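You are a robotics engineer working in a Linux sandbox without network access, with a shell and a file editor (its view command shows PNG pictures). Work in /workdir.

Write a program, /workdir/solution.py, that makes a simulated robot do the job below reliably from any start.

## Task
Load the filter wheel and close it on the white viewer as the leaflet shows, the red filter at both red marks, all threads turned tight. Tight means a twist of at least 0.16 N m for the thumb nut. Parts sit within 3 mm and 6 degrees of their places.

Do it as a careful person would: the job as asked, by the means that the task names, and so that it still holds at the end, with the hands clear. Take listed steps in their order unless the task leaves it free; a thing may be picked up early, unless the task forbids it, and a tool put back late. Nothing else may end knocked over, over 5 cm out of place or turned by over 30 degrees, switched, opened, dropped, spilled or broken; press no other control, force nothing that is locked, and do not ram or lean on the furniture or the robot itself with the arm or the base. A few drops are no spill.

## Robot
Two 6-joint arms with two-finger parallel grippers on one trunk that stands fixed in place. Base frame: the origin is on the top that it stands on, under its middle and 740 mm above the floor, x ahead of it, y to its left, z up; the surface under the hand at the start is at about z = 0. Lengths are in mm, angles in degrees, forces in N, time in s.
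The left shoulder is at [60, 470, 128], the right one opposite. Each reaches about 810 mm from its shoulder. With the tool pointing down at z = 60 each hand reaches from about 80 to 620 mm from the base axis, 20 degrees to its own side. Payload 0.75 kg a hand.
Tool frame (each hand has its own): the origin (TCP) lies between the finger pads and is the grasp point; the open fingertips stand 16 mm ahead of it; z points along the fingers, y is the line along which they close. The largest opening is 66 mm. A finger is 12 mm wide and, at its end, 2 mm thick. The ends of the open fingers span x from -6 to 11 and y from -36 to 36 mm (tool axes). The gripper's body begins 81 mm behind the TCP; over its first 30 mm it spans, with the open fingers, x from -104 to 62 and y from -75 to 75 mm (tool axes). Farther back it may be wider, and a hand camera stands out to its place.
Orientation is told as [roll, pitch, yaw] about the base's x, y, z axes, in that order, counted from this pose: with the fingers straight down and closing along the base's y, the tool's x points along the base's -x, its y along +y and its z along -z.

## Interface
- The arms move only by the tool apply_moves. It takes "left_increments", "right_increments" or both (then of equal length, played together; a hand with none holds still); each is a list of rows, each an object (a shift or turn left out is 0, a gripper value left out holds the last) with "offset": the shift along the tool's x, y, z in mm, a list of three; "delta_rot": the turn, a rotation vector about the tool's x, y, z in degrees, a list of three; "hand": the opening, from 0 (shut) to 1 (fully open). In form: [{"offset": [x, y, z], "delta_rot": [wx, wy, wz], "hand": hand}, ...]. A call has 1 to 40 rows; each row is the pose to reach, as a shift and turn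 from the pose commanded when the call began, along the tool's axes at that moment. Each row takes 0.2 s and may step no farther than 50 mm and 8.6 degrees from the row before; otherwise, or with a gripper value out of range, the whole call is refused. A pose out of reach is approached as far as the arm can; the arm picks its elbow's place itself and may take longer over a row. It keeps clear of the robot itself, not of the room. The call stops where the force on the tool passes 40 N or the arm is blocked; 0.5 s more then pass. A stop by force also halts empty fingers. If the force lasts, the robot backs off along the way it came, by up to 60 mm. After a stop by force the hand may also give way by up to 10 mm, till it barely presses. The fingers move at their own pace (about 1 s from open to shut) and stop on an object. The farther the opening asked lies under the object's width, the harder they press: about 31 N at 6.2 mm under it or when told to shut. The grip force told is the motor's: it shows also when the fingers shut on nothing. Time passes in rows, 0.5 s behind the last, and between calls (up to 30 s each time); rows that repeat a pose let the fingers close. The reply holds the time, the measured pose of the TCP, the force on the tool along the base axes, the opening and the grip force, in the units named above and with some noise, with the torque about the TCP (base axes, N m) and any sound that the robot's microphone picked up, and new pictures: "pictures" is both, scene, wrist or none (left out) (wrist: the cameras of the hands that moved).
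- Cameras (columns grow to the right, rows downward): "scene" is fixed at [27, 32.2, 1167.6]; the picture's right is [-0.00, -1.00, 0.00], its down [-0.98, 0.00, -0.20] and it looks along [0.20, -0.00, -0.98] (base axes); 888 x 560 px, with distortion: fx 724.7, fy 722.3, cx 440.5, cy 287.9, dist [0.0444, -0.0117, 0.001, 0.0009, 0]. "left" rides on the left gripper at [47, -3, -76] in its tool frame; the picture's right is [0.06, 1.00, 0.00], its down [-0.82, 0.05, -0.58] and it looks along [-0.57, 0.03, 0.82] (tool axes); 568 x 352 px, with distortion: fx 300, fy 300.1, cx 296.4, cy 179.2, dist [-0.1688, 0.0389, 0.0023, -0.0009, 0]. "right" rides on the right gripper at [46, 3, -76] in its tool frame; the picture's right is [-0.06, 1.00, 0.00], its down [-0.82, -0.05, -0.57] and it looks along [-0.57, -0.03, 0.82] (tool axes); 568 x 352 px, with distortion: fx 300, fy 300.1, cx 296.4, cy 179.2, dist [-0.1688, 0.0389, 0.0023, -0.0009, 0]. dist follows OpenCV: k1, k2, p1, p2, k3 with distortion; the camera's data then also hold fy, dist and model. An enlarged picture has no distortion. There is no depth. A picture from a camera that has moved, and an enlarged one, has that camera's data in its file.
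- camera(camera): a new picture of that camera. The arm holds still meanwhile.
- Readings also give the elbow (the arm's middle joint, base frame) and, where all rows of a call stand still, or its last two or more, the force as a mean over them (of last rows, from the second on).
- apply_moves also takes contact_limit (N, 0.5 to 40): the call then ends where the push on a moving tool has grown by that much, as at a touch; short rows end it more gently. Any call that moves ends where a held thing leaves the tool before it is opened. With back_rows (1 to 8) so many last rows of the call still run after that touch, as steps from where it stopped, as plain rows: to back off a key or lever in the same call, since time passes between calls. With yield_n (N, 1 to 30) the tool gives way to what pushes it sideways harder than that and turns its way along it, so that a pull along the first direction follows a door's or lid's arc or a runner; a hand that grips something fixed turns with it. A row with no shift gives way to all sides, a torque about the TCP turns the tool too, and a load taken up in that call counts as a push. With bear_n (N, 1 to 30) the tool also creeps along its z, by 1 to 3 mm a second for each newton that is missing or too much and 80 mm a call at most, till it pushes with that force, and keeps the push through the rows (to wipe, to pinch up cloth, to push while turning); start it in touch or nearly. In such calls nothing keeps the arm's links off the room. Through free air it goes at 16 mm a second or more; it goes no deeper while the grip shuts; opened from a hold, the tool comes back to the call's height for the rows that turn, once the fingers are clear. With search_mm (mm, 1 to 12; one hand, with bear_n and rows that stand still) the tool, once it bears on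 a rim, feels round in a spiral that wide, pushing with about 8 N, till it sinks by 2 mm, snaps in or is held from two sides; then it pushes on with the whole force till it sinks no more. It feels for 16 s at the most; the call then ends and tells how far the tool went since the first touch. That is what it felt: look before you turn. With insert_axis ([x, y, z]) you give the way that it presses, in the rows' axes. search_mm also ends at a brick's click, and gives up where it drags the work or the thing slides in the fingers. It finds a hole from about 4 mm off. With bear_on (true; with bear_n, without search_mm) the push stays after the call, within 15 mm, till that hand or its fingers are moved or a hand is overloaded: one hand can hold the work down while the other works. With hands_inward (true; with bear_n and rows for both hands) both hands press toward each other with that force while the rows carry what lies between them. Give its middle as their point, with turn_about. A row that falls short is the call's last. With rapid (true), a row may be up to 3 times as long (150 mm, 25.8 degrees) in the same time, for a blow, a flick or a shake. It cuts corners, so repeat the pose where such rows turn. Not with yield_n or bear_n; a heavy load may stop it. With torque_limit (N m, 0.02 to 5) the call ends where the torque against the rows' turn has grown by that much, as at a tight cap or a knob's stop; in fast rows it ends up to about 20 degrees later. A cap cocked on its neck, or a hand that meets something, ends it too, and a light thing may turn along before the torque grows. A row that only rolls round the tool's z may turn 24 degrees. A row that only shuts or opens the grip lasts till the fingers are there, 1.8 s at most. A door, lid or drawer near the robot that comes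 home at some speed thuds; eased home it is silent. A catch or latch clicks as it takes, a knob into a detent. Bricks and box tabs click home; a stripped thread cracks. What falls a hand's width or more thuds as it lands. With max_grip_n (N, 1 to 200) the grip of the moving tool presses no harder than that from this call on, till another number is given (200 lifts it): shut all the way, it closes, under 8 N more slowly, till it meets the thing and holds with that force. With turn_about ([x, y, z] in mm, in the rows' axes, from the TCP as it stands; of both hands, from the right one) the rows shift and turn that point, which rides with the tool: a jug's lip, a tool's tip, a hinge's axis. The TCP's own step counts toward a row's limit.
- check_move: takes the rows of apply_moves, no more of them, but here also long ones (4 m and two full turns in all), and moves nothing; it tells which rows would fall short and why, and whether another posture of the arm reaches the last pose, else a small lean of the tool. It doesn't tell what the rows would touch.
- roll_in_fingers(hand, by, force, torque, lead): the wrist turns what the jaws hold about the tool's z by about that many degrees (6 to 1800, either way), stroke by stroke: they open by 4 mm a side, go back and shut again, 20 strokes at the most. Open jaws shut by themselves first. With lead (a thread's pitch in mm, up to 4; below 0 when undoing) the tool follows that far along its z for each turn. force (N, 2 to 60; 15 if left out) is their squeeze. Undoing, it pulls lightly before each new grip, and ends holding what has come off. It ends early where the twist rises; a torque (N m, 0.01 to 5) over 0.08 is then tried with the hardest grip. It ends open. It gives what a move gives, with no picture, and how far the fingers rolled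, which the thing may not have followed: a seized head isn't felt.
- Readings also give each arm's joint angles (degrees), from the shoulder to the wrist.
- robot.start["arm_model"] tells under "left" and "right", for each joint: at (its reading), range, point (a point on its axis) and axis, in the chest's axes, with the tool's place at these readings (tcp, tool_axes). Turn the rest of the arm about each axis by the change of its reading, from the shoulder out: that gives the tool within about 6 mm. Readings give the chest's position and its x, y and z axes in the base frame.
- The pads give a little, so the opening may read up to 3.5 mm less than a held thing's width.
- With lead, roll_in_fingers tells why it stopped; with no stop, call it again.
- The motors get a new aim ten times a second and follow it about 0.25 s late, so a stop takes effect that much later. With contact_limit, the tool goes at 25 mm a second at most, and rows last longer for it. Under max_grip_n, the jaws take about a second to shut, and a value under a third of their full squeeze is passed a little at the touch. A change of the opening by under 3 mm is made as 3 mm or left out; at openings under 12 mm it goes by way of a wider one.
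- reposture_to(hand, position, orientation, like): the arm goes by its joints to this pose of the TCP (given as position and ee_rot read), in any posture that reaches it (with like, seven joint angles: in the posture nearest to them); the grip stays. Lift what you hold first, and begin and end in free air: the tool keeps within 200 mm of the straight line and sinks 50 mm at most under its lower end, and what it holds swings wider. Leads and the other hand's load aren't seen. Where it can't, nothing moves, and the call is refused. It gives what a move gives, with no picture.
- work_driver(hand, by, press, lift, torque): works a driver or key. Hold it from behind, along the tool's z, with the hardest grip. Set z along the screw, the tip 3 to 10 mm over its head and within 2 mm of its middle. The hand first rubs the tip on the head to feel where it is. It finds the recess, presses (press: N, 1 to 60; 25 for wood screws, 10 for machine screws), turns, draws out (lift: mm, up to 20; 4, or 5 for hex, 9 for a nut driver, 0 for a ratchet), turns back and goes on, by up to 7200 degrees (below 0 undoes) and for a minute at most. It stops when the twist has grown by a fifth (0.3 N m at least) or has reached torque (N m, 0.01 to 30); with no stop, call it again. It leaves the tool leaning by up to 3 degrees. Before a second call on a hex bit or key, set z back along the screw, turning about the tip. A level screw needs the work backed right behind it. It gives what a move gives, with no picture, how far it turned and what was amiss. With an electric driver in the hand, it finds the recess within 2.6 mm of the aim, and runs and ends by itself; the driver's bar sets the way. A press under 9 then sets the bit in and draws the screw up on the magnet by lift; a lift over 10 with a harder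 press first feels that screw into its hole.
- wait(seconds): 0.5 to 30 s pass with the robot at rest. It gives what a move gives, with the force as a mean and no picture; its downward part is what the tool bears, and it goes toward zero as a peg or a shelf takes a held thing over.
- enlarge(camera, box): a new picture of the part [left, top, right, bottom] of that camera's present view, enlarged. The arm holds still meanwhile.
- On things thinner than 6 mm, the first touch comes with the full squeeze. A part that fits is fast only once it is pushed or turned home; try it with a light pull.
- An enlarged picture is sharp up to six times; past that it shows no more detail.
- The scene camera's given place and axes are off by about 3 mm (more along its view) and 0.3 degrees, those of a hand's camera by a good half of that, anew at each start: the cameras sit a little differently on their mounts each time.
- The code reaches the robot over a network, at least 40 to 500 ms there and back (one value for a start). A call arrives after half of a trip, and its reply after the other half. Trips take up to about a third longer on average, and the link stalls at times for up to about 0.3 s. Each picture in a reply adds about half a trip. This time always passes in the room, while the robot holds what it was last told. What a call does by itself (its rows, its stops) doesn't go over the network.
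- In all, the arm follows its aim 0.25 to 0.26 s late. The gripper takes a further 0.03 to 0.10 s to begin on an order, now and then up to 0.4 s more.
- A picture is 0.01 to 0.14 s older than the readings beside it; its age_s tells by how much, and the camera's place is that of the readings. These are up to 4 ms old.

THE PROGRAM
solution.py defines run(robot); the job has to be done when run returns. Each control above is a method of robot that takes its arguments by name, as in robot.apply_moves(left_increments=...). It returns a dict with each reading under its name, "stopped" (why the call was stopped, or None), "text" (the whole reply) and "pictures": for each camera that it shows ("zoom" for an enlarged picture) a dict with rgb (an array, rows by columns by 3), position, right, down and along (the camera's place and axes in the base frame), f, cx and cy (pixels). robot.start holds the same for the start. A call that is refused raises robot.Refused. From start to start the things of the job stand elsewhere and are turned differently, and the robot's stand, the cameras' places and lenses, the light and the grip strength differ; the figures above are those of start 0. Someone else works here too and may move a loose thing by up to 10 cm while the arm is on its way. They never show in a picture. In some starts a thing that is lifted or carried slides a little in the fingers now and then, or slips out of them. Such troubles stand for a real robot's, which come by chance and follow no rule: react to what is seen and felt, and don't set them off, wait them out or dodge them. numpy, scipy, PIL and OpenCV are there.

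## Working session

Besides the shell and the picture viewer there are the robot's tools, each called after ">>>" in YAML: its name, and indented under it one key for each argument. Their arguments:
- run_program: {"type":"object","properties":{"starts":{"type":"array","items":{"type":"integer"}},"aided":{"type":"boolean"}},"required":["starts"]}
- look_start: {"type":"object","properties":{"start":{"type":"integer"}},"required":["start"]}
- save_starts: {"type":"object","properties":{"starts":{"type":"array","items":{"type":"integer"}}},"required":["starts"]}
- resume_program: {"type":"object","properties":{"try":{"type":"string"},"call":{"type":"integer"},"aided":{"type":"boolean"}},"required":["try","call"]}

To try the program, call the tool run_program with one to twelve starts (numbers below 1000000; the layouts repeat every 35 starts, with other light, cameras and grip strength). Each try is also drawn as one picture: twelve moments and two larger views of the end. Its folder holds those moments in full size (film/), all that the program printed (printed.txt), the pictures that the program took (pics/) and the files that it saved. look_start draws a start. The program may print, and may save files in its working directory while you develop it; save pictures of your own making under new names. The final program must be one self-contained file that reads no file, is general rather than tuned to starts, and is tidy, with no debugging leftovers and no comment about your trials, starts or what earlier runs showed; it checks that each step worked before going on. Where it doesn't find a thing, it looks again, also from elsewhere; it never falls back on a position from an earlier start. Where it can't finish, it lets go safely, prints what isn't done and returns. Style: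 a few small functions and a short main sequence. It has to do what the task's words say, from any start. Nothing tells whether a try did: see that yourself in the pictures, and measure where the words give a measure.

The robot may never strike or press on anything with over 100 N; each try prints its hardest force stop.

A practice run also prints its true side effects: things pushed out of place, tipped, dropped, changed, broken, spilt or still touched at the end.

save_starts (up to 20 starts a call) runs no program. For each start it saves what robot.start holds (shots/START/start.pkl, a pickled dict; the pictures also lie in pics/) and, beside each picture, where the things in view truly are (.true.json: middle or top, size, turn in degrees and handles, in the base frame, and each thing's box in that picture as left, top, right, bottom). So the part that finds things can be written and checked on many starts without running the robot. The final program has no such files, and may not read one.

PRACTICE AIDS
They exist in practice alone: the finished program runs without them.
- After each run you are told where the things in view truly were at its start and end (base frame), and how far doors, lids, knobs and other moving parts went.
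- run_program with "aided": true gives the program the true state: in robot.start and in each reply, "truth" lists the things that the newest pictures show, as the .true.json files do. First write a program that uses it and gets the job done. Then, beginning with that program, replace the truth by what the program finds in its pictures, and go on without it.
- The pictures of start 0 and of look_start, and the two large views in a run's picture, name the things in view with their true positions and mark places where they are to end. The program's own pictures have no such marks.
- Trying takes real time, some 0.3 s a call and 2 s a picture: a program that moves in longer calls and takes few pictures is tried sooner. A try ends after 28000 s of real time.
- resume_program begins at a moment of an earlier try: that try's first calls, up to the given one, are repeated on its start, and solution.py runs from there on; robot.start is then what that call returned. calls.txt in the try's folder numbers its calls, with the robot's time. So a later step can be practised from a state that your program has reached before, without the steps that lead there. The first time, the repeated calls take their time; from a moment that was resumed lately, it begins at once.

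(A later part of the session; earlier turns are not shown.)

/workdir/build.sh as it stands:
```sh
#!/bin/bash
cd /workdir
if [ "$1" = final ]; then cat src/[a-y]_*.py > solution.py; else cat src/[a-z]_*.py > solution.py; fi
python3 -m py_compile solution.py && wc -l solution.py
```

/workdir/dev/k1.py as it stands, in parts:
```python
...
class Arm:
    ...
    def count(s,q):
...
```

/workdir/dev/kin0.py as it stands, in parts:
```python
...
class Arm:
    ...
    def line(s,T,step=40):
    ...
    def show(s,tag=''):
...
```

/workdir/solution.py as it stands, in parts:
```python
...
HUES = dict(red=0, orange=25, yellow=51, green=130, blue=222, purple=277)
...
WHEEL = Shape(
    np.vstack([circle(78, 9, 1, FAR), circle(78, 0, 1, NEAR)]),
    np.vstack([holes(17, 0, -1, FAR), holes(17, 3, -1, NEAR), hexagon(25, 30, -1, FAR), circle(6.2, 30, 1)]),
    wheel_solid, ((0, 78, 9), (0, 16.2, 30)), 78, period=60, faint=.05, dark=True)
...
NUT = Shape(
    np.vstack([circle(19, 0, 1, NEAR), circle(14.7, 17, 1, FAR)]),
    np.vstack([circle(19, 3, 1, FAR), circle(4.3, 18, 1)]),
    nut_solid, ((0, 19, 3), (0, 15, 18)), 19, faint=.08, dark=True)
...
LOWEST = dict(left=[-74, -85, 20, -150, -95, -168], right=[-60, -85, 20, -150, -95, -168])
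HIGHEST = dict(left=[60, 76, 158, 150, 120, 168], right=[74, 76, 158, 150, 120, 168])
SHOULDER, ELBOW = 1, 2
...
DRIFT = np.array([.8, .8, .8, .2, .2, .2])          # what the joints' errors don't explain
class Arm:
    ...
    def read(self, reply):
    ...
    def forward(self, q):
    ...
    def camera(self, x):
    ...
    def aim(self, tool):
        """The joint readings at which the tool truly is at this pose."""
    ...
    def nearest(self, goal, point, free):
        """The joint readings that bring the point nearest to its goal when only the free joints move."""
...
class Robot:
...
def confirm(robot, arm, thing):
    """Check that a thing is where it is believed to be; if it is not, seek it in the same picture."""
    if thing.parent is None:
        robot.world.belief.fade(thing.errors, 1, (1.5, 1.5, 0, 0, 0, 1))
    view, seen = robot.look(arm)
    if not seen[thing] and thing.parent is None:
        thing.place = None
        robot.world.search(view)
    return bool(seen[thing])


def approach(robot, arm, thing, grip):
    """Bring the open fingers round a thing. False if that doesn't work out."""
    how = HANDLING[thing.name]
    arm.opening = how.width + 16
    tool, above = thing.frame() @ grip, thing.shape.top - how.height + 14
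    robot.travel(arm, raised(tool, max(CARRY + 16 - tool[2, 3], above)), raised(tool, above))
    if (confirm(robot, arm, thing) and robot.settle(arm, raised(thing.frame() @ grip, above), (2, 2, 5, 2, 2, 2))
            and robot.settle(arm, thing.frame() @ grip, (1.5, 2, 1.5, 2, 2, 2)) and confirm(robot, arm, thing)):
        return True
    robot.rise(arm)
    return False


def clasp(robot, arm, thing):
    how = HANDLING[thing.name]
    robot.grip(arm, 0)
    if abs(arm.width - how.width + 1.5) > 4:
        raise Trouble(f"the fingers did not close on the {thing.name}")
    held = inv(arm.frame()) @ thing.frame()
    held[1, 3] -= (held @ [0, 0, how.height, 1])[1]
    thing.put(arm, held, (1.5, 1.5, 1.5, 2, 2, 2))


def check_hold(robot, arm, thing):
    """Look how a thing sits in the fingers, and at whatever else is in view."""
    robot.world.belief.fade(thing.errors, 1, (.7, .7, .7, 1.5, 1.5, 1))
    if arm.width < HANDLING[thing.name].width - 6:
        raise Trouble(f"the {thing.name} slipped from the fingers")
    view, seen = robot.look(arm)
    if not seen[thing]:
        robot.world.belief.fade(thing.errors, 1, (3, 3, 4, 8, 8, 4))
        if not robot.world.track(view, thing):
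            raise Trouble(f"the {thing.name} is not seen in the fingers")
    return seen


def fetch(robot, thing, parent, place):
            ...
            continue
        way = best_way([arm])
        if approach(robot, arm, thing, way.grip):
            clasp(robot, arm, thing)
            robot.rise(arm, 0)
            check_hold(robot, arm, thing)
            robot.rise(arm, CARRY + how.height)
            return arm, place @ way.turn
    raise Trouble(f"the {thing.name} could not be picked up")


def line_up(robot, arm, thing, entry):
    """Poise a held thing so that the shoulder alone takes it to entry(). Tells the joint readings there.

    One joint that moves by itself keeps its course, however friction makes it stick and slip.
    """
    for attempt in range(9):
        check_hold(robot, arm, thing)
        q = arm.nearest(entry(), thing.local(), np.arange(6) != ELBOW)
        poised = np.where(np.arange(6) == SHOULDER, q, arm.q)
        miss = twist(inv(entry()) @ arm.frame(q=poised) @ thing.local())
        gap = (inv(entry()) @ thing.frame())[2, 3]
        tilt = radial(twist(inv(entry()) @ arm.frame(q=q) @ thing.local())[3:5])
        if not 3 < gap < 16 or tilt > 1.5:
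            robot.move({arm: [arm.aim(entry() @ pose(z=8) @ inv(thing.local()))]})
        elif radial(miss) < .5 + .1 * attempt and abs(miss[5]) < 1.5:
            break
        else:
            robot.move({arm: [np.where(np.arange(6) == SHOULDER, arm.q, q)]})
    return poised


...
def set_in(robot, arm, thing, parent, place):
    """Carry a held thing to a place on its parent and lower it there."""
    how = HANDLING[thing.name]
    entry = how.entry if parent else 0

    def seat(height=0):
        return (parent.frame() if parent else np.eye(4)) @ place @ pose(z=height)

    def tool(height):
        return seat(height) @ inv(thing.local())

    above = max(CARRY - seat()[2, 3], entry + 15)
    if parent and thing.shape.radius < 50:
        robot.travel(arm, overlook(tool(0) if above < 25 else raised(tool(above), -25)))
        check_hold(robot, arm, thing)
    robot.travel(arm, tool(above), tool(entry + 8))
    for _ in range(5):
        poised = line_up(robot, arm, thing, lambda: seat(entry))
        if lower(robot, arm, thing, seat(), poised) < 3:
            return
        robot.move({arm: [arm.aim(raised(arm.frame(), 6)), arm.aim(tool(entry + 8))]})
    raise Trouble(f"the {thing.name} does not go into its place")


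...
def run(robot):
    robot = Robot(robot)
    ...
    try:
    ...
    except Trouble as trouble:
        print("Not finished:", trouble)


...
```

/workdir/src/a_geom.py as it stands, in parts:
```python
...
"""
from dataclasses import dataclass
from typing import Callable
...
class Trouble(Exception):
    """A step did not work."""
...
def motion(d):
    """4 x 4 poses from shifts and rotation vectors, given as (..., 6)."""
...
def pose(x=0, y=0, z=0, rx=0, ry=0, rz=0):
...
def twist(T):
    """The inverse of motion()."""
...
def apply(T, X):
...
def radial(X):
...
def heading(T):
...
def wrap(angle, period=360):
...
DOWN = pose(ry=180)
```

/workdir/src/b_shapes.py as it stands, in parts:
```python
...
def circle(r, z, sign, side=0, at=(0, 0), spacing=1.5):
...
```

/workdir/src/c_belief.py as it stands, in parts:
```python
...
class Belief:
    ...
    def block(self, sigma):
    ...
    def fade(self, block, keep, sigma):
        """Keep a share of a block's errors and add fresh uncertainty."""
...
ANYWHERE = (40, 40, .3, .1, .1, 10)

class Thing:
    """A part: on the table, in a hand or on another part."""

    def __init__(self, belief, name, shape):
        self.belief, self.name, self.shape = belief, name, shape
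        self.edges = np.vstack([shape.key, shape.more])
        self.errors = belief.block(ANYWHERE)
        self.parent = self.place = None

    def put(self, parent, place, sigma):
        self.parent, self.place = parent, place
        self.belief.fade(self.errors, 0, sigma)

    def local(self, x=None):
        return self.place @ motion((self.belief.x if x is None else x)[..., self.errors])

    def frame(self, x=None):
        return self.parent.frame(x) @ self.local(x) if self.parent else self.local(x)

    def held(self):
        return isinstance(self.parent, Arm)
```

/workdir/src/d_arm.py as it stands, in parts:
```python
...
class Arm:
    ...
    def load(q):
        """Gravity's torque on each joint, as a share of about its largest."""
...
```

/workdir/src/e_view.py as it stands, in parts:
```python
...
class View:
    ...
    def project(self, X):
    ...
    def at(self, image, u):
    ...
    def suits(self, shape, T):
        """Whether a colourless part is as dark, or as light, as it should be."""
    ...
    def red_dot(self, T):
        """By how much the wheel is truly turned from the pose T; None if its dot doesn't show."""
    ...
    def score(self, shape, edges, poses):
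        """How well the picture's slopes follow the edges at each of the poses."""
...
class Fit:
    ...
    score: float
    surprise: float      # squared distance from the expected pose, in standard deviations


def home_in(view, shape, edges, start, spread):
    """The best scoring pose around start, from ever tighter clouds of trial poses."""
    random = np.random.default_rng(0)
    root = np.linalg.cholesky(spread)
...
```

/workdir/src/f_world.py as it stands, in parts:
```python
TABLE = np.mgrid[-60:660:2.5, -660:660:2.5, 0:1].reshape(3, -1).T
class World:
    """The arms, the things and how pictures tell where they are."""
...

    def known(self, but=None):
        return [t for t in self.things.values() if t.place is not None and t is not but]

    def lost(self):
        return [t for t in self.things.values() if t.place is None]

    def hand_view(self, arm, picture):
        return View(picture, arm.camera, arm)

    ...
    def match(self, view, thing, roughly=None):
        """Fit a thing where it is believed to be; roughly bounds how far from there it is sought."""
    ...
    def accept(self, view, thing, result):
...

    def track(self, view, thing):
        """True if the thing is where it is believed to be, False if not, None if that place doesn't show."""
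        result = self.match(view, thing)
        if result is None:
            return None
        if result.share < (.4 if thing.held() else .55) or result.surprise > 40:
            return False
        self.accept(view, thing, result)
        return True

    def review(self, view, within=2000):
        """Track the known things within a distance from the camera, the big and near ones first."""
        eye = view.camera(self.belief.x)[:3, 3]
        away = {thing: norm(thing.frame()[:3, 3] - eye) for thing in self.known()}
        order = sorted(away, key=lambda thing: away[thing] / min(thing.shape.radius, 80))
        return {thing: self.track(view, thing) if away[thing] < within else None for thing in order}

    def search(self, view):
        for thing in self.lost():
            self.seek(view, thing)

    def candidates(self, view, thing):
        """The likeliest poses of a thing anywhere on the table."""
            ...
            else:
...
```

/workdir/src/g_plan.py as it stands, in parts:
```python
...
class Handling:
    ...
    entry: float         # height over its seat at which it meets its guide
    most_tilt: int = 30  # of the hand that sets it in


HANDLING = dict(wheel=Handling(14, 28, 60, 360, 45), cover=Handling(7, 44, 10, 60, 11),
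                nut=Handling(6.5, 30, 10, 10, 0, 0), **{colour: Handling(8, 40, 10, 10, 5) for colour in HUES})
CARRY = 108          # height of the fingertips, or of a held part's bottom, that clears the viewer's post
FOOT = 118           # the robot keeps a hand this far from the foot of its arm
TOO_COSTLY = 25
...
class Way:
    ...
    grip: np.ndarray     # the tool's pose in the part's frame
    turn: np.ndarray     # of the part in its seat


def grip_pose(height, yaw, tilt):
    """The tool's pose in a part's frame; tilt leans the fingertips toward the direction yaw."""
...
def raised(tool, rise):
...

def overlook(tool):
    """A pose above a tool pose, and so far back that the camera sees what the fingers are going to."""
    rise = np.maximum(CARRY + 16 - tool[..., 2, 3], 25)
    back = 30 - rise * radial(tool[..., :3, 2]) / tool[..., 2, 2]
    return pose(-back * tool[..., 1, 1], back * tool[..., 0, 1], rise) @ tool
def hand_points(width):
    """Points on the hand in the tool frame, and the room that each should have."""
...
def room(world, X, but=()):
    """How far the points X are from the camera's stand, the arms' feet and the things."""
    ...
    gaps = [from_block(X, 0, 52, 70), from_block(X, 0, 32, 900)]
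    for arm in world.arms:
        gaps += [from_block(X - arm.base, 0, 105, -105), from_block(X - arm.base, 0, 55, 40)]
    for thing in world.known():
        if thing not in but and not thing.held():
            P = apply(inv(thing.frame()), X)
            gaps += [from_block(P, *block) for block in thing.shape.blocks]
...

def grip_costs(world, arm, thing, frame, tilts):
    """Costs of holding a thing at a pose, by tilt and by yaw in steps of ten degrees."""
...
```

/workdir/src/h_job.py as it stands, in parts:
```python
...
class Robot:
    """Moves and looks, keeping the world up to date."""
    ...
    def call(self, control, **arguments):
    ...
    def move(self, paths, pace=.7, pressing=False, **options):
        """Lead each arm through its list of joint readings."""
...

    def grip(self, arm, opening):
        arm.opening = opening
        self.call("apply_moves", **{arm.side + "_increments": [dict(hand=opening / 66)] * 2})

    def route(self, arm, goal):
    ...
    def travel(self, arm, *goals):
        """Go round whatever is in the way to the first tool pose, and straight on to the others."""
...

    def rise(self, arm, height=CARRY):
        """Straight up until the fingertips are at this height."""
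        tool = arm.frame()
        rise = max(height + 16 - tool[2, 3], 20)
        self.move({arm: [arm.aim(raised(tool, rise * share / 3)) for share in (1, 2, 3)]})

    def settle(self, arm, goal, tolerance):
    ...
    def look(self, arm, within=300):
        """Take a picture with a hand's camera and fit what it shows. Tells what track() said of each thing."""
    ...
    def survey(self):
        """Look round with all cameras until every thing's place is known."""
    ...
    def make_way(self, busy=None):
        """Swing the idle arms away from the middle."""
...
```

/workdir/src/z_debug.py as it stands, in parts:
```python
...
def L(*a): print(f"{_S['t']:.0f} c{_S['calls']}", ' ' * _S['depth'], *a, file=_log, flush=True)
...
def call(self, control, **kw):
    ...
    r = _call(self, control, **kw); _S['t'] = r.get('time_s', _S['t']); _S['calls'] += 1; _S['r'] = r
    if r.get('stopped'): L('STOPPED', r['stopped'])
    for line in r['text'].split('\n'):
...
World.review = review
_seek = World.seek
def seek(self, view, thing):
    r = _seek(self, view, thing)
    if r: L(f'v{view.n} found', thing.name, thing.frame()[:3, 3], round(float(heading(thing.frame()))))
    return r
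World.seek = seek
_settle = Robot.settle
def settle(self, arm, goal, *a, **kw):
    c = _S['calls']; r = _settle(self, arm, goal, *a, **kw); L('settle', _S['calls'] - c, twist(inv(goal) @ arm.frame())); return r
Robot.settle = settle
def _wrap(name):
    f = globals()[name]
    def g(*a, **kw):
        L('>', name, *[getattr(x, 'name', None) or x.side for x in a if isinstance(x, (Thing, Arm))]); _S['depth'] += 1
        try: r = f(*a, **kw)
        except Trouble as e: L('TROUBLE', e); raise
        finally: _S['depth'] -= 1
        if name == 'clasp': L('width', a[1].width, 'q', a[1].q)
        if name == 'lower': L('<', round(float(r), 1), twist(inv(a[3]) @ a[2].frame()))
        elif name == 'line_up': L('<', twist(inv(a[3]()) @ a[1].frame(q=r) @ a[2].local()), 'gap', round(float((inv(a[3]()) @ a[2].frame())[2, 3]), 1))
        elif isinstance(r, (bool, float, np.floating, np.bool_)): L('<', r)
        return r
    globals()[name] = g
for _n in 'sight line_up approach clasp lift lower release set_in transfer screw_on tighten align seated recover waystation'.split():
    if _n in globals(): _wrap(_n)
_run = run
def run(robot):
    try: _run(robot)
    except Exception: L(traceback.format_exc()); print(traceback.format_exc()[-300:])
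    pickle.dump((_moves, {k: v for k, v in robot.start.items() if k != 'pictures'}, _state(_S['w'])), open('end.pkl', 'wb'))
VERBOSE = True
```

View /workdir/tmp/a.png

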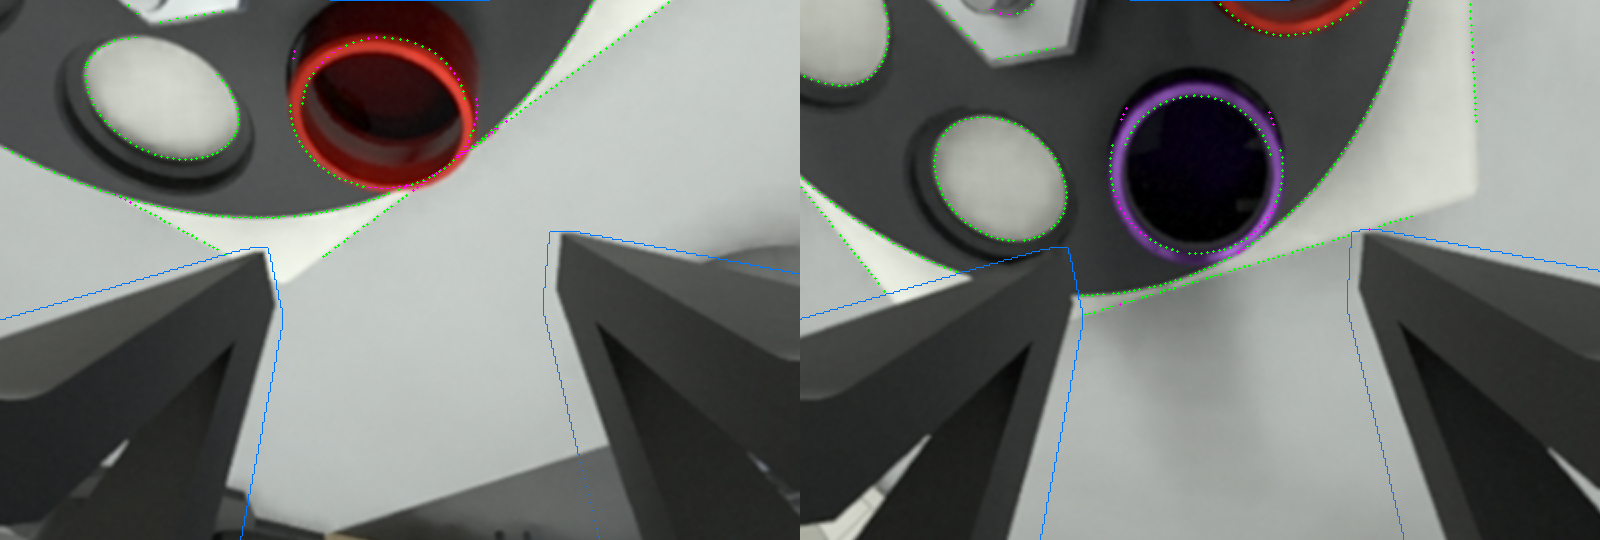

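```bash
cd /workdir && cat > dev/an11.py <<'E'
import pickle,glob,sys,numpy as np,cv2
np.set_printoptions(precision=2,suppress=True,linewidth=170)
M=[]
for f in sorted(glob.glob(f'runs/{sys.argv[1]}_start*/end.pkl')): M+=[m for m in pickle.load(open(f,'rb'))[0] if m[5]<=4 and not m[6]]
q0,sl,g,q1=(np.array([m[i] for m in M]) for i in (1,2,3,4)); d=g-q0; got=q1-q0
im=np.full((800,1500,3),255,np.uint8)
for j in range(6):
    ox,oy=(j%3)*500+40,(j//3)*400+200
    cv2.line(im,(ox,oy),(ox+440,oy),(0,0,0)); cv2.putText(im,f'j{j}',(ox,oy-170),0,.6,(0,0,0))
    for v in (-.5,.5): cv2.line(im,(ox,oy-int(v*200)),(ox+440,oy-int(v*200)),(200,200,200))
    X=lambda a: ox+int((np.log10(max(a,.02))+1.7)*130)
    for a in (.1,.3,1,3,10): cv2.line(im,(X(a),oy-180),(X(a),oy+180),(220,220,220)); cv2.putText(im,str(a),(X(a),oy+190),0,.4,(0,0,0))
    for i in range(len(d)):
        s=np.sign(d[i,j]) if abs(d[i,j])>.01 else np.sign(sl[i,j]); rev=s*sl[i,j]<0
        cv2.circle(im,(X(min(abs(d[i,j]),40))+(np.random.randint(20) if abs(d[i,j])<=.01 else 0),oy-int(np.clip((got-d)[i,j]*s,-.9,.9)*200)),2,(0,0,255) if rev else (255,0,0),-1)
cv2.imwrite('tmp/a.png',im)
E
python3 dev/an11.py 015
```

```text
(no output)
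```

View /workdir/tmp/a.png

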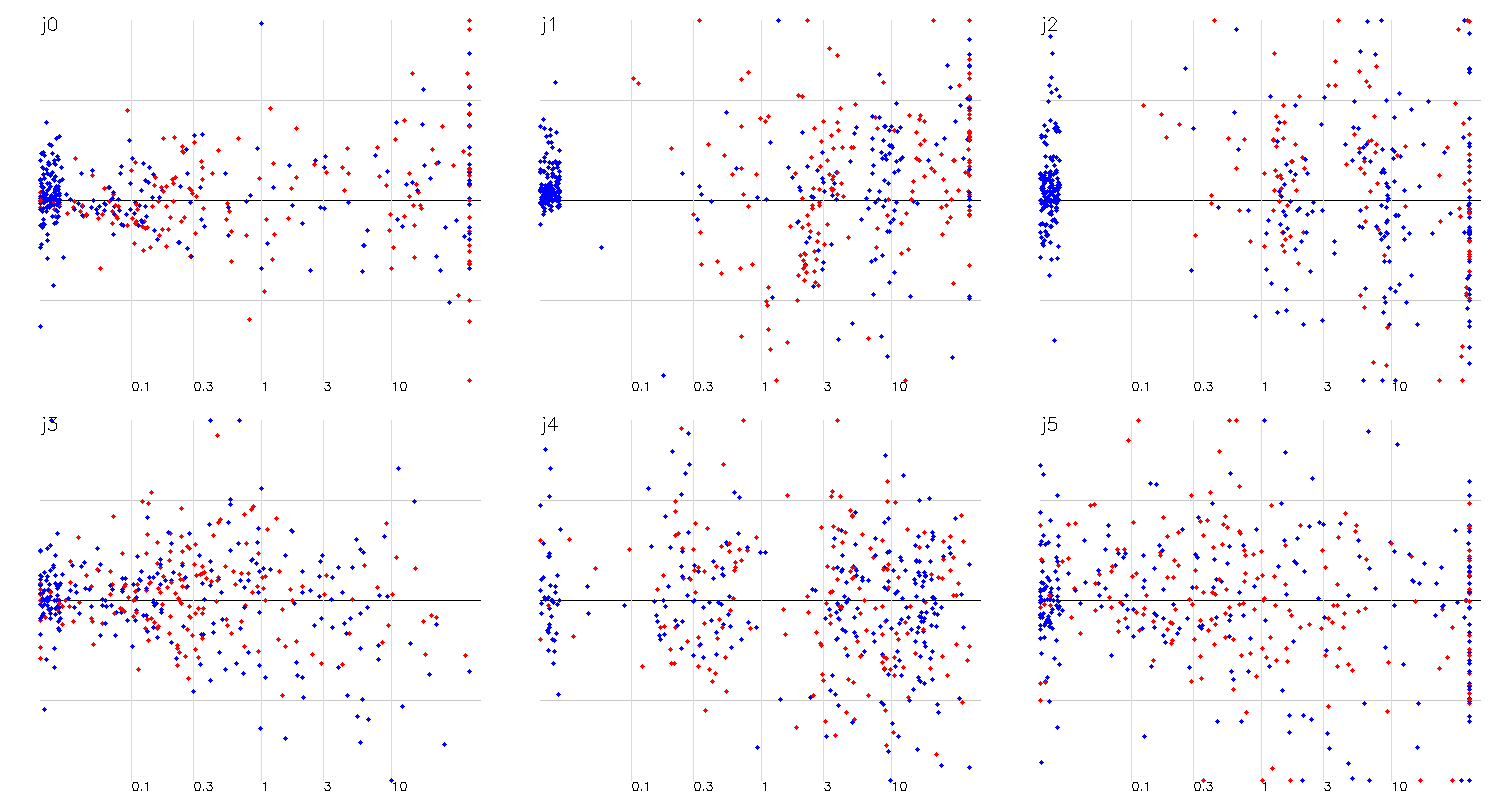

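```bash
cd /workdir && python3 - <<'E'
def sub(f,a,b,n=1):
    s=open(f).read(); assert s.count(a)>=1,(f,a); open(f,'w').write(s.replace(a,b) if n==0 else s.replace(a,b,n))
sub('src/a_geom.py','import dataclass','import dataclass, replace')
C='src/c_belief.py'
s=open(C).read(); s=s[:s.index('class Thing:')]+'''class Thing:
    """A part: on the table, in a hand or on another part."""

    def __init__(self, belief, name, shape):
        self.belief, self.name, self.shape = belief, name, shape
        self.edges = np.vstack([shape.key, shape.more])
        self.errors = belief.block(ANYWHERE)
        self.parent, self.place, self.lost = None, np.eye(4), True

    def put(self, parent, place, sigma):
        self.parent, self.place, self.lost = parent, place, False
        self.belief.fade(self.errors, 0, sigma)

    def loosen(self, sigma):
        self.belief.fade(self.errors, 1, sigma)

    def lose(self):
        self.parent, self.place, self.lost = None, pose(rz=heading(self.frame())), True

    def local(self, x=None):
        return self.place @ motion((self.belief.x if x is None else x)[..., self.errors])

    def frame(self, x=None):
        return self.parent.frame(x) @ self.local(x) if self.parent else self.local(x)

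    def held(self):
        return isinstance(self.parent, Arm)

    def root(self):
        """The lowest part of the stack that this one is in."""
        return self.parent.root() if isinstance(self.parent, Thing) else self

    def jolt(self):
        """How far it may shift unnoticed, as it lies or is held."""
        if self.held() or self.parent and self.shape.hue is not None:
            return 2, 2, 3, 7, 7, 3
        return (0, 0, 0, 0, 0, 6) if self.parent else (4, 4, 0, 0, 0, 3)
'''
open(C,'w').write(s)
W='src/f_world.py'
s=open(W).read()
s=s[:s.index('    def known(')]+'''    def known(self, but=None):
        return [thing for thing in self.things.values() if not thing.root().lost and thing is not but]

    def lost(self):
        return [thing for thing in self.things.values() if thing.lost]

'''+s[s.index('    def hand_view('):s.index('    def track(')]+'''    def track(self, view, thing):
        """True if the thing is about where it is believed to be, False if not, None if that place doesn't show."""
        result = self.match(view, thing)
        if result is None:
            return None
        if result.share < .8 or result.surprise > 15:
            before = self.belief.P.copy()
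            thing.loosen(thing.jolt())
            shifted = self.match(view, thing)
            if shifted and shifted.share > .65 and shifted.merit() > result.merit() + .1:
                result = shifted
            else:
                self.belief.P = before
        if result.share < (.4 if thing.held() else .55) or result.surprise > 40:
            return False
        self.accept(view, thing, result)
        return True

'''+s[s.index('    def review('):s.index('    def candidates(')]+'''    def marks(self, thing):
        """The shape by which a thing is sought: the rim of the topmost disc that lies on it, or else its own."""
        for disc in self.things["cover"], self.things["wheel"]:
            if disc is not thing and disc.root() is thing:
                key = disc.shape.key + np.eye(8)[2] * (inv(thing.frame()) @ disc.frame())[2, 3]
                return replace(thing.shape, key=key, faint=disc.shape.faint, pivot=0, period=80)
        return thing.shape

    def candidates(self, view, thing, shape):
        """The likeliest poses of a thing anywhere on the table."""
        eye = inv(view.camera(self.belief.x))
        X = apply(eye @ pose(z=shape.key[:, 2].mean()), TABLE)
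        spots = TABLE[view.at(view.free, view.project(X)) & (X[:, 2] > 50)]
        spots = spots[room(self, spots) > 0]
        turns = heading(thing.place) + np.resize([0, 3, -3, 6, -6, 9, -9], len(spots))
        poses = pose(spots[:, 0], spots[:, 1], rz=turns) @ pose(-shape.pivot)
        scores = view.score(shape, shape.key[::len(shape.key) // 70 + 1], eye @ poses)
        places = []
        while len(places) < 4 and scores.max(initial=0) > .15:
            turned = pose(shape.pivot, rz=np.arange(-shape.period, shape.period + 1, 3) / 2) @ pose(-shape.pivot)
            turned = poses[scores.argmax()] @ turned
            places.append(turned[view.score(shape, shape.more[::3], eye @ turned).argmax()])
            scores[radial(spots - spots[scores.argmax()]) < 15] = -1
        return places

    def seek(self, view, thing):
        """Look for a lost thing all over the table."""
        last, marks, results = thing.place, self.marks(thing), []
        size, least = 2 + thing.shape.radius / 25, .45 if marks is thing.shape else .3
        for place in self.candidates(view, thing, marks):
            thing.put(None, place, ANYWHERE)
            result = self.match(view, thing, (size, size, 99, 99, 99, 4))
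            if result and result.share > .68 and result.whole > least and result.score > .3 and result.surprise < 25:
                turn = view.red_dot(result.pose) if thing.shape is WHEEL else 0
                if turn is not None and view.suits(thing.shape, result.pose):
                    results.append((result.whole * result.score, len(results), place, turn, result))
        if not results:
            thing.place, thing.lost = last, True
            return
        *_, thing.place, turn, result = max(results)
        self.accept(view, thing, result)
        if turn:
            thing.put(None, thing.local() @ pose(rz=turn), ANYWHERE)
            self.track(view, thing)
'''
open(W,'w').write(s)
sub('src/e_view.py','''in standard deviations

''','''in standard deviations

    def merit(self):
        return self.share - self.surprise / 150

''')
P='src/g_plan.py'
sub(P,'''    most_tilt: int = 30  # of the hand that sets it in


HANDLING = dict(wheel=Handling(14, 28, 60, 360, 45), cover=Handling(7, 44, 10, 60, 11),
                nut=Handling(6.5, 30, 10, 10, 0, 0), **{colour: Handling(8, 40, 10, 10, 5) for colour in HUES})''','''    home: float          # height over its seat under which it is safely in
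    most_tilt: int = 30  # of the hand that sets it in


HANDLING = dict(wheel=Handling(14, 28, 60, 360, 45, 6), cover=Handling(7, 44, 10, 60, 11, 5),
                nut=Handling(6.5, 30, 10, 10, 2.5, 1.8, 0), **{colour: Handling(8, 40, 10, 10, 5, 4) for colour in HUES})''')
sub(P,'''    turn: np.ndarray     # of the part in its seat
''','')
s=open(P).read()
s=s[:s.index('def grip_costs(')]+'''def costs_at(world, arm, thing, tool):
    """Costs of holding a thing with the tool at these poses, and of coming from above; endless if out of reach."""
    tools = np.array([tool, hovering(tool), overlook(tool)])
    q = arm.aim(tools)
    points, wanted = hand_points(HANDLING[thing.name].width + 12)
    gap = (room(world, apply(tools, points), but=[thing]) - wanted).min(-1)
    foot = (norm(apply(arm.forward(q), points) - arm.base * [1, 1, 0], axis=-1) - wanted).min(-1) - FOOT
    spare = (np.minimum(q - LOWEST[arm.side], HIGHEST[arm.side] - q) * [3, 1, 1, 1, 1, 1]).min(-1)
    costs = (2 * np.exp(-gap / 2) + 10 * np.exp(-foot / 5) + 6 * np.exp(-spare / 12)
             + (q[..., 5] / 120) ** 2 + (q[..., 3] / 40) ** 2)
    return np.where(spare > 0, costs, np.inf).max(0)


def plan(world, thing, start, seat, most_tilt=45, arms=None):
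    """The best way to take a thing from the pose start to the pose seat."""
    how = HANDLING[thing.name]
    yaws, turns = np.arange(0, 36, how.grip_step // 10), np.arange(0, 36, how.seat_step // 10)
    tilts, ways = np.arange(0, most_tilt + 1, 5)[:, None], []
    grips = grip_pose(how.height, np.arange(36) * 10, tilts)
    for arm in arms or world.arms:
        take, leave = (costs_at(world, arm, thing, frame @ grips) for frame in (start, seat))
        costs = take[:, yaws] + leave[:, (yaws[:, None] + turns) % 36].min(-1) + (tilts / 15) ** 2
        ways.append(Way(costs.min(), arm, grips[:, yaws].reshape(-1, 4, 4)[costs.argmin()]))
    return min(ways, key=lambda way: way.cost)


def best_turn(world, thing, seat):
    """The cost of setting a held thing in a seat, and the turn in it that suits the arm best."""
    turns = pose(rz=np.arange(0, 360, HANDLING[thing.name].seat_step))
    costs = costs_at(world, thing.parent, thing, seat @ turns @ inv(thing.local()))
    return costs.min(), turns[costs.argmin()]


def waystation(world, thing, seat):
    """A free place on the table where a thing can be set down to be gripped anew for its seat."""
    def cost(place):
        there = best_turn(world, thing, place)[0] if thing.held() else plan(world, thing, thing.frame(), place).cost
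        return there + min(plan(world, thing, place, seat, HANDLING[thing.name].most_tilt).cost, 1000)

    spots = np.mgrid[120:480:60, -420:421:60, 0:1].reshape(3, -1).T
    spots = spots[np.argsort(room(world, spots, but=[thing]) < thing.shape.radius + 25)][:1 + (
        room(world, spots, but=[thing]) > thing.shape.radius + 25).sum()]
    turns = (0, 90, -90) if thing.shape is WHEEL else (0,)
    return min((pose(*spot, rz=heading(seat) + turn) for spot in spots for turn in turns), key=cost)
'''
s=s.replace('''    spots = spots[np.argsort(room(world, spots, but=[thing]) < thing.shape.radius + 25)][:1 + (
        room(world, spots, but=[thing]) > thing.shape.radius + 25).sum()]
''','''    gaps = room(world, spots, but=[thing])
    spots = spots[gaps >= min(thing.shape.radius + 25, gaps.max())]
''')
s=s.replace('''def overlook(tool):
    """A pose above a tool pose, and so far back that the camera sees what the fingers are going to."""
    rise = np.maximum(CARRY + 16 - tool[..., 2, 3], 25)
''','''def headroom(tool):
    return np.maximum(CARRY + 20 - tool[..., 2, 3], 25)


def hovering(tool):
    """The pose straight above a tool pose at which the hand is clear of everything."""
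    return raised(tool, headroom(tool))


def overlook(tool):
    """A pose above a tool pose, and so far back that the camera sees what the fingers are going to."""
    rise = headroom(tool)
''')
open(P,'w').write(s)
H='src/h_job.py'
sub(H,'''    def grip(self, arm, opening):
        arm.opening = opening
        self.call("apply_moves", **{arm.side + "_increments": [dict(hand=opening / 66)] * 2})
''','''    def grip(self, arm, opening, force=200):
        arm.opening = opening
        self.call("apply_moves", **{arm.side + "_increments": [dict(hand=opening / 66)] * 2}, max_grip_n=force)

    def roll(self, arm, angle, **options):
        """Turn the tool about its own axis; two rows at the end let the readings come to rest."""
        angles = [*np.linspace(0, angle, int(abs(angle) / 20) + 2)[1:], angle, angle]
        rows = [dict(delta_rot=[0, 0, float(a)]) for a in angles]
        return self.call("apply_moves", **{arm.side + "_increments": rows}, **options)
''')
sub(H,'''    def rise(self, arm, height=CARRY):
        """Straight up until the fingertips are at this height."""
        tool = arm.frame()
        rise = max(height + 16 - tool[2, 3], 20)
        self.move({arm: [arm.aim(raised(tool, rise * share / 3)) for share in (1, 2, 3)]})
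''','''    def rise(self, arm, by=None, then=()):
        """Straight up, by default until the hand is clear of everything, and then on to other poses."""
        tool = arm.frame()
        goals = [raised(tool, (by or headroom(tool)) * share / 3) for share in (1, 2, 3)]
        self.move({arm: [arm.aim(goal) for goal in (*goals, *then)]})
''')
E
cat > src/i_steps.py <<'E'


# ---------------------------------------------------------- handling the parts

def confirm(robot, arm, thing):
    """Check that a thing is where it is believed to be; if it is not, seek it in the same picture."""
    root = thing.root()
    root.loosen((1, 1, 0, 0, 0, .5))
    view, seen = robot.look(arm)
    if seen[thing] or root is not thing and seen[root]:
        return True
    root.lose()
    robot.world.search(view)
    return False


def sight(robot, arm, thing, tool):
    """Look at a thing from a tool pose. False if it turns out to be elsewhere."""
    robot.make_way(arm)
    robot.travel(arm, tool)
    return confirm(robot, arm, thing)


def approach(robot, arm, thing, grip):
    """Bring the open fingers round a thing. False if that doesn't work out."""
    how = HANDLING[thing.name]
    arm.opening = how.width + (12 if thing.parent else 16)
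    tool, above = thing.frame() @ grip, thing.shape.top - how.height + 14
    robot.travel(arm, hovering(tool), raised(tool, above))
    if (confirm(robot, arm, thing) and robot.settle(arm, raised(thing.frame() @ grip, above), (2, 2, 5, 2, 2, 2))
            and robot.settle(arm, thing.frame() @ grip, (1.5, 2, 1.5, 2, 2, 2)) and confirm(robot, arm, thing)):
        return True
    robot.rise(arm)
    return False


def reach_for(robot, thing, best_way):
    """Bring a hand round a thing in the way that best_way(arms) tells. Tells that arm, or None if it failed."""
    way = best_way(robot.world.arms)
    if sight(robot, way.arm, thing, overlook(thing.frame() @ way.grip)):
        way = best_way([way.arm])
        if way.cost < 4 * TOO_COSTLY and approach(robot, way.arm, thing, way.grip):
            return way.arm
    return None


def clasp(robot, arm, thing, force=200):
    robot.grip(arm, 0, force)
    if abs(arm.width - HANDLING[thing.name].width + 1.5) > 4:
        raise Trouble(f"the fingers did not close on the {thing.name}")


def let_go(robot, arm, thing):
    """Stop pressing, and open the fingers as far as the room between the filters allows."""
    robot.move({arm: [arm.q]})
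    robot.grip(arm, HANDLING[thing.name].width + 11)


def check_hold(robot, arm, thing):
    """Look how a thing sits in the fingers, and at whatever else is in view."""
    thing.loosen((.4, .4, .4, 1, 1, .5))
    seen = robot.look(arm)[1]
    if arm.width < HANDLING[thing.name].width - 6 or not seen[thing]:
        raise Trouble(f"the {thing.name} slipped in the fingers")
    return seen


def pick_up(robot, arm, thing):
    clasp(robot, arm, thing)
    held = inv(arm.frame()) @ thing.frame()
    held[1, 3] -= (held @ [0, 0, HANDLING[thing.name].height, 1])[1]
    thing.put(arm, held, (1.5, 1.5, 1.5, 2, 2, 2))
    robot.rise(arm, 20)
    check_hold(robot, arm, thing)
    robot.rise(arm, max(CARRY - thing.frame()[2, 3], 10))


def fetch(robot, thing, parent, place):
    """Pick a thing up so that it can go to its place, setting it down on the way if one grip won't do."""
    world, how = robot.world, HANDLING[thing.name]

    def best_way(arms):
        return plan(world, thing, thing.frame(), frame_of(parent) @ place, how.most_tilt if parent else 45, arms)

    for _ in range(6):
        robot.survey()
        way = best_way(world.arms)
        if parent and way.cost > TOO_COSTLY:
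            spot = waystation(world, thing, parent.frame() @ place)
            fetch(robot, thing, None, spot)
            set_down(robot, thing, None, spot)
            continue
        if parent and thing.shape is WHEEL:
            # The wheel will hide the viewer from the hand, so the hand looks at the viewer first.
            if not sight(robot, way.arm, parent, raised(parent.frame() @ place @ way.grip, how.entry + 15)):
                continue
        arm = reach_for(robot, thing, best_way)
        if arm:
            return pick_up(robot, arm, thing)
    raise Trouble(f"the {thing.name} could not be picked up")


def frame_of(parent):
    return parent.frame() if parent else np.eye(4)


def misfit(thing, seat):
    """How far a thing is beside its seat, and how high the highest point of its underside is over it."""
    T = inv(seat) @ thing.frame()
    return radial(T[:3, 3]), T[2, 3] + thing.shape.radius * radial(T[2])


def carry(robot, thing, parent, place):
    """Carry a held thing to just over its place. Tells that place, turned to suit the arm."""
    world, arm, how = robot.world, thing.parent, HANDLING[thing.name]
    for _ in range(3):
        robot.survey()
        cost, turn = best_turn(world, thing, frame_of(parent) @ place)
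        if cost > 4 * TOO_COSTLY:
            break
        tool = frame_of(parent) @ place @ turn @ inv(thing.local())
        if parent and thing.shape is not WHEEL and not sight(robot, arm, parent, overlook(tool)):
            continue
        tool = frame_of(parent) @ place @ turn @ inv(thing.local())
        entry = how.entry if parent else 0
        robot.travel(arm, raised(tool, max(headroom(tool), entry + 20)), raised(tool, entry + 8))
        return place @ turn
    raise Trouble(f"the {thing.name} cannot be brought to its place")


def line_up(robot, arm, thing, entry):
    """Poise a held thing so that the shoulder alone takes it to entry(). Tells the joint readings there.

    One joint that moves by itself keeps its course, however friction makes it stick and slip.
    """
    shoulder = np.arange(6) == SHOULDER
    for attempt in range(16):
        if attempt % 4 == 0 or attempt == 1:
            check_hold(robot, arm, thing)
        q = arm.nearest(entry(), thing.local(), np.arange(6) != ELBOW)
        poised = np.where(shoulder, q, arm.q)
        best, miss, now = twist(inv(entry()) @ arm.frame(q=np.array([q, poised, arm.q])) @ thing.local())
        if not 3 < now[2] < 16 or radial(best[3:]) > 1.5:
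            robot.move({arm: [arm.aim(entry() @ pose(z=8) @ inv(thing.local()))]})
        elif radial(miss) > .45 + .04 * attempt or abs(miss[5]) > 1.5:
            robot.move({arm: [np.where(shoulder, arm.q, q)]})
        else:
            break
    return poised


def lower(robot, arm, thing, seat, poised):
    """Lower a held thing into its seat, with little force if it catches. True if it is seen to be in."""
    how = HANDLING[thing.name]

    def height(q=None):
        return (inv(seat()) @ arm.frame(q=q) @ thing.local())[2, 3]

    down = np.eye(6)[SHOULDER]
    down /= height(poised) - height(poised + down)
    robot.move({arm: [poised + min(height(poised) + 2, 11) * down]}, pressing=True)
    for goal in np.arange(height(poised) - 18, -10, -9):
        if height() < goal + 20:
            robot.move({arm: [arm.aim(seat() @ pose(z=goal) @ inv(thing.local()))]}, pressing=True)
    for push in (7, 10, 0):
        robot.world.belief.fade(arm.drift, 1, DRIFT)
        check_hold(robot, arm, thing)
        beside, over = misfit(thing, seat())
        if over < how.home or beside > 1.5 or not push:
            return over < how.home
        robot.move({arm: [arm.q + push * down]}, pressing=True)


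def set_in(robot, thing, parent, place):
    """Carry a held thing to a place on its parent and lower it there. Tells that place as it was turned."""
    arm, entry = thing.parent, HANDLING[thing.name].entry if parent else 0
    place = carry(robot, thing, parent, place)
    for _ in range(5):
        poised = line_up(robot, arm, thing, lambda: frame_of(parent) @ place @ pose(z=entry))
        if lower(robot, arm, thing, lambda: frame_of(parent) @ place, poised):
            return place
        robot.rise(arm, entry + 10 - (inv(frame_of(parent) @ place) @ thing.frame())[2, 3])
    raise Trouble(f"the {thing.name} does not go into its place")


def set_down(robot, thing, parent, place):
    """Set a held thing in its place and let it go. True if it is then seen to sit there."""
    arm = thing.parent
    place = set_in(robot, thing, parent, place)
    let_go(robot, arm, thing)
    thing.put(parent, place, (1, 1, 1, 50 / thing.shape.radius, 50 / thing.shape.radius, 2))
    robot.rise(arm, then=[overlook(arm.frame())])
    if not robot.look(arm)[1][thing]:
        thing.lose()
        return False
    beside, over = misfit(thing, frame_of(parent) @ place)
    if parent and (beside > 2 or over > 3):
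        return False
    turned = pose(rz=heading(inv(place) @ thing.local()))
    thing.put(parent, place @ turned if parent else pose(*thing.frame()[:2, 3], rz=heading(thing.frame())), (.3, .3, .3, .3, .3, .5))
    return True


def recover(robot, thing, seat):
    """Free the hands after trouble: set the thing down if it is still held, or else give up its place as unknown."""
    try:
        if thing.held() and thing.parent.width > HANDLING[thing.name].width - 6:
            robot.rise(thing.parent)
            set_down(robot, thing, None, waystation(robot.world, thing, seat))
    except Trouble:
        pass
    for arm in robot.world.arms:
        if arm.opening == 0:
            robot.grip(arm, min(arm.width + 11, 66))
            thing.lose()
        if arm.frame()[2, 3] < CARRY:
            robot.rise(arm)


def turn_to_mark(robot, disc, viewer, period):
    """Turn the wheel, or the cover on it, until it is square with the viewer's red mark."""
    def best_way(arms):
        return plan(robot.world, disc, disc.frame(), disc.frame(), 0, arms)

    for _ in range(5):
        robot.survey()
        error = wrap(heading(inv(viewer.frame()) @ disc.frame()), period)
        if abs(error) < 1:
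            return
        arm = reach_for(robot, disc, best_way)
        if arm:
            clasp(robot, arm, disc)
            for _ in range(3):
                disc.loosen((0, 0, 0, 0, 0, 2))
                robot.look(arm)
                error = wrap(heading(inv(viewer.frame()) @ disc.frame()), period)
                if abs(error) < .4:
                    break
                before = arm.q[5]
                robot.roll(arm, error)
                disc.place = disc.place @ pose(rz=before - arm.q[5])
            let_go(robot, arm, disc)
            robot.rise(arm, then=[overlook(arm.frame())])
            disc.loosen((0, 0, 0, 0, 0, 2))
            robot.look(arm)
    raise Trouble(f"the {disc.name} could not be turned to the red mark")


# ------------------------------------------------------------------- the nut

STROKE = 150         # the wrist rolls between this angle and its opposite
LEAD = 1.25
NUT_START, NUT_HOME = 85.3, 77.5


def regrip(robot, arm, nut):
    """Take a new hold on the nut with the wrist turned back."""
    let_go(robot, arm, nut)
    robot.roll(arm, -STROKE - arm.q[5])
    nut.loosen((0, 0, .5, 0, 0, 0))
    if not robot.look(arm)[1][nut]:
        raise Trouble("the nut is not on the post")
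    upright = nut.parent.frame() @ pose(z=nut.local()[2, 3])
    grip = grip_pose(HANDLING["nut"].height + 1, heading(inv(upright) @ arm.frame() @ DOWN), 0)
    robot.settle(arm, upright @ grip, (1, 1.5, 2, 1.5, 1.5, 5))
    clasp(robot, arm, nut, 16)


def run_down(robot, arm, nut):
    """Turn the nut stroke by stroke, with a light grip, until it bears on the cover."""
    for _ in range(14):
        before = arm.q[5]
        stopped = robot.roll(arm, STROKE - before, torque_limit=.1, max_grip_n=16)["stopped"]
        nut.place = nut.place @ pose(z=(before - arm.q[5]) * LEAD / 360)
        if stopped and nut.local()[2, 3] < NUT_HOME + 1.5 or nut.local()[2, 3] < NUT_HOME - 2:
            return
        regrip(robot, arm, nut)
    raise Trouble("the nut does not run down the thread")


def tighten(robot, arm, nut):
    """Turn the nut on in small steps, with the full grip, until it resists with a safe margin over the twist asked."""
    for _ in range(4):
        if arm.q[5] > STROKE - 40:
            regrip(robot, arm, nut)
        twists = [0]
        for _ in range(14):
            twists.append(robot.roll(arm, 2.5, max_grip_n=200)[arm.side + "_torque"][2])
            if min(twists[-2:]) > .28:
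                return
        if np.median(twists[-5:]) > .24:
            return
    raise Trouble("the nut does not get tight")


def screw_on(robot, nut, viewer):
    fetch(robot, nut, viewer, pose(z=NUT_START))
    arm = nut.parent
    set_in(robot, nut, viewer, pose(z=NUT_START))
    robot.roll(arm, -STROKE - arm.q[5])
    nut.put(viewer, pose(z=NUT_START), (.3, .3, .5, .5, .5, .01))
    run_down(robot, arm, nut)
    tighten(robot, arm, nut)
    let_go(robot, arm, nut)
    robot.rise(arm, then=[overlook(arm.frame())])
    nut.loosen((0, 0, 1, 0, 0, 0))
    return robot.look(arm)[1][nut] and nut.local()[2, 3] < NUT_HOME + 1.5


# ------------------------------------------------------------------- the job

POCKETS = dict(blue=120, yellow=60, red=0, purple=300, green=240, orange=180)


def install(robot, thing, parent, place):
    """Bring a thing to its place, and start over if something goes wrong."""
    for _ in range(6):
        try:
            if thing.shape is NUT:
                done = screw_on(robot, thing, parent)
            else:
                fetch(robot, thing, parent, place)
                done = set_down(robot, thing, parent, place)
            if done:
                return
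        except Trouble:
            recover(robot, thing, parent.frame() @ place)
    raise Trouble(f"the {thing.name} could not be put in its place")


def run(robot):
    robot = Robot(robot)
    things = robot.world.things
    viewer, wheel, cover = things["viewer"], things["wheel"], things["cover"]
    try:
        install(robot, wheel, viewer, pose(z=42))
        for colour, angle in POCKETS.items():
            install(robot, things[colour], wheel, pose(z=3, rz=angle) @ pose(52))
        turn_to_mark(robot, wheel, viewer, 360)
        install(robot, cover, wheel, pose(z=18))
        install(robot, things["nut"], viewer, pose(z=NUT_START))
    except Trouble as trouble:
        print("Not finished:", trouble)
    robot.make_way()
E
python3 - <<'E'
def sub(f,a,b,n=1):
    s=open(f).read(); assert s.count(a)>=1,(f,a); open(f,'w').write(s.replace(a,b) if n==0 else s.replace(a,b,n))
sub('/workdir/src/h_job.py','''            for arm in world.arms:
                world.search(self.look(arm, 2000)[0])
''','''            for arm in world.arms:
                world.search(self.look(arm, 2000)[0])
        if world.lost():
            raise Trouble("not found: " + ", ".join(thing.name for thing in world.lost()))
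''')
Z='/workdir/src/z_debug.py'
s=open(Z).read()
s=s[:s.index('_seek = World.seek')]+'''_seek = World.seek
def seek(self, view, thing):
    _seek(self, view, thing)
    if not thing.lost: L(f'v{view.n} found', thing.name, thing.frame()[:3, 3], round(float(heading(thing.frame()))))
World.seek = seek
_settle = Robot.settle
def settle(self, arm, goal, *a, **kw):
    c = _S['calls']; r = _settle(self, arm, goal, *a, **kw); L('settle', _S['calls'] - c, twist(inv(goal) @ arm.frame())); return r
Robot.settle = settle
_roll = Robot.roll
def roll_(self, arm, angle, **kw):
    f = arm.q[5]; r = _roll(self, arm, angle, **kw); L('roll', round(float(angle), 1), 'got', round(float(arm.q[5] - f), 1), 'Mz', r[arm.side + '_torque'][2], 'w', arm.width, r[arm.side + '_grip_force'], 'nutz', round(float(_S['w'].things['nut'].local()[2, 3]), 1)); return r
Robot.roll = roll_
_misfit = misfit
def misfit(thing, seat):
    r = _misfit(thing, seat); L('misfit', thing.name, np.array(r), twist(inv(seat) @ thing.frame())); return r
def _wrap(name):
    f = globals()[name]
    def g(*a, **kw):
        L('>', name, *[getattr(x, 'name', None) or x.side for x in a if isinstance(x, (Thing, Arm))]); _S['depth'] += 1
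        try: r = f(*a, **kw)
        except Trouble as e: L('TROUBLE', e); raise
        finally: _S['depth'] -= 1
        if name == 'clasp': L('width', a[1].width, 'q', a[1].q)
        if name == 'line_up': L('<', twist(inv(a[3]()) @ a[1].frame(q=r) @ a[2].local()), 'gap', round(float((inv(a[3]()) @ a[2].frame())[2, 3]), 1))
        elif isinstance(r, (bool, float, np.floating, np.bool_)): L('<', name, r)
        if name in ('install', 'turn_to_mark'): T = _S['w'].things; L('wheelyaw', round(float(heading(inv(T['viewer'].frame()) @ T['wheel'].frame())), 1))
        return r
    globals()[name] = g
for _n in 'install sight line_up approach clasp pick_up lower let_go carry set_down screw_on tighten turn_to_mark recover waystation'.split():
    if _n in globals(): _wrap(_n)
'''+s[s.index('_run = run'):]
s=s.replace("    if r.get('stopped'):","""    if r.get('truth'): L('TRUTH', ' | '.join(f"{t['name'][:9]} {t['centre']} y{t['yaw']} t{t.get('tilt')}" for t in r['truth'] if np.hypot(*(np.array(t['centre'][:2]) - self.world.things['viewer'].frame()[:2, 3])) < 100))
    if r.get('stopped'):""")
open(Z,'w').write(s)
E
./build.sh; python3 -m pyflakes solution.py 2>/dev/null | head
```

```text
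1333 solution.py
```

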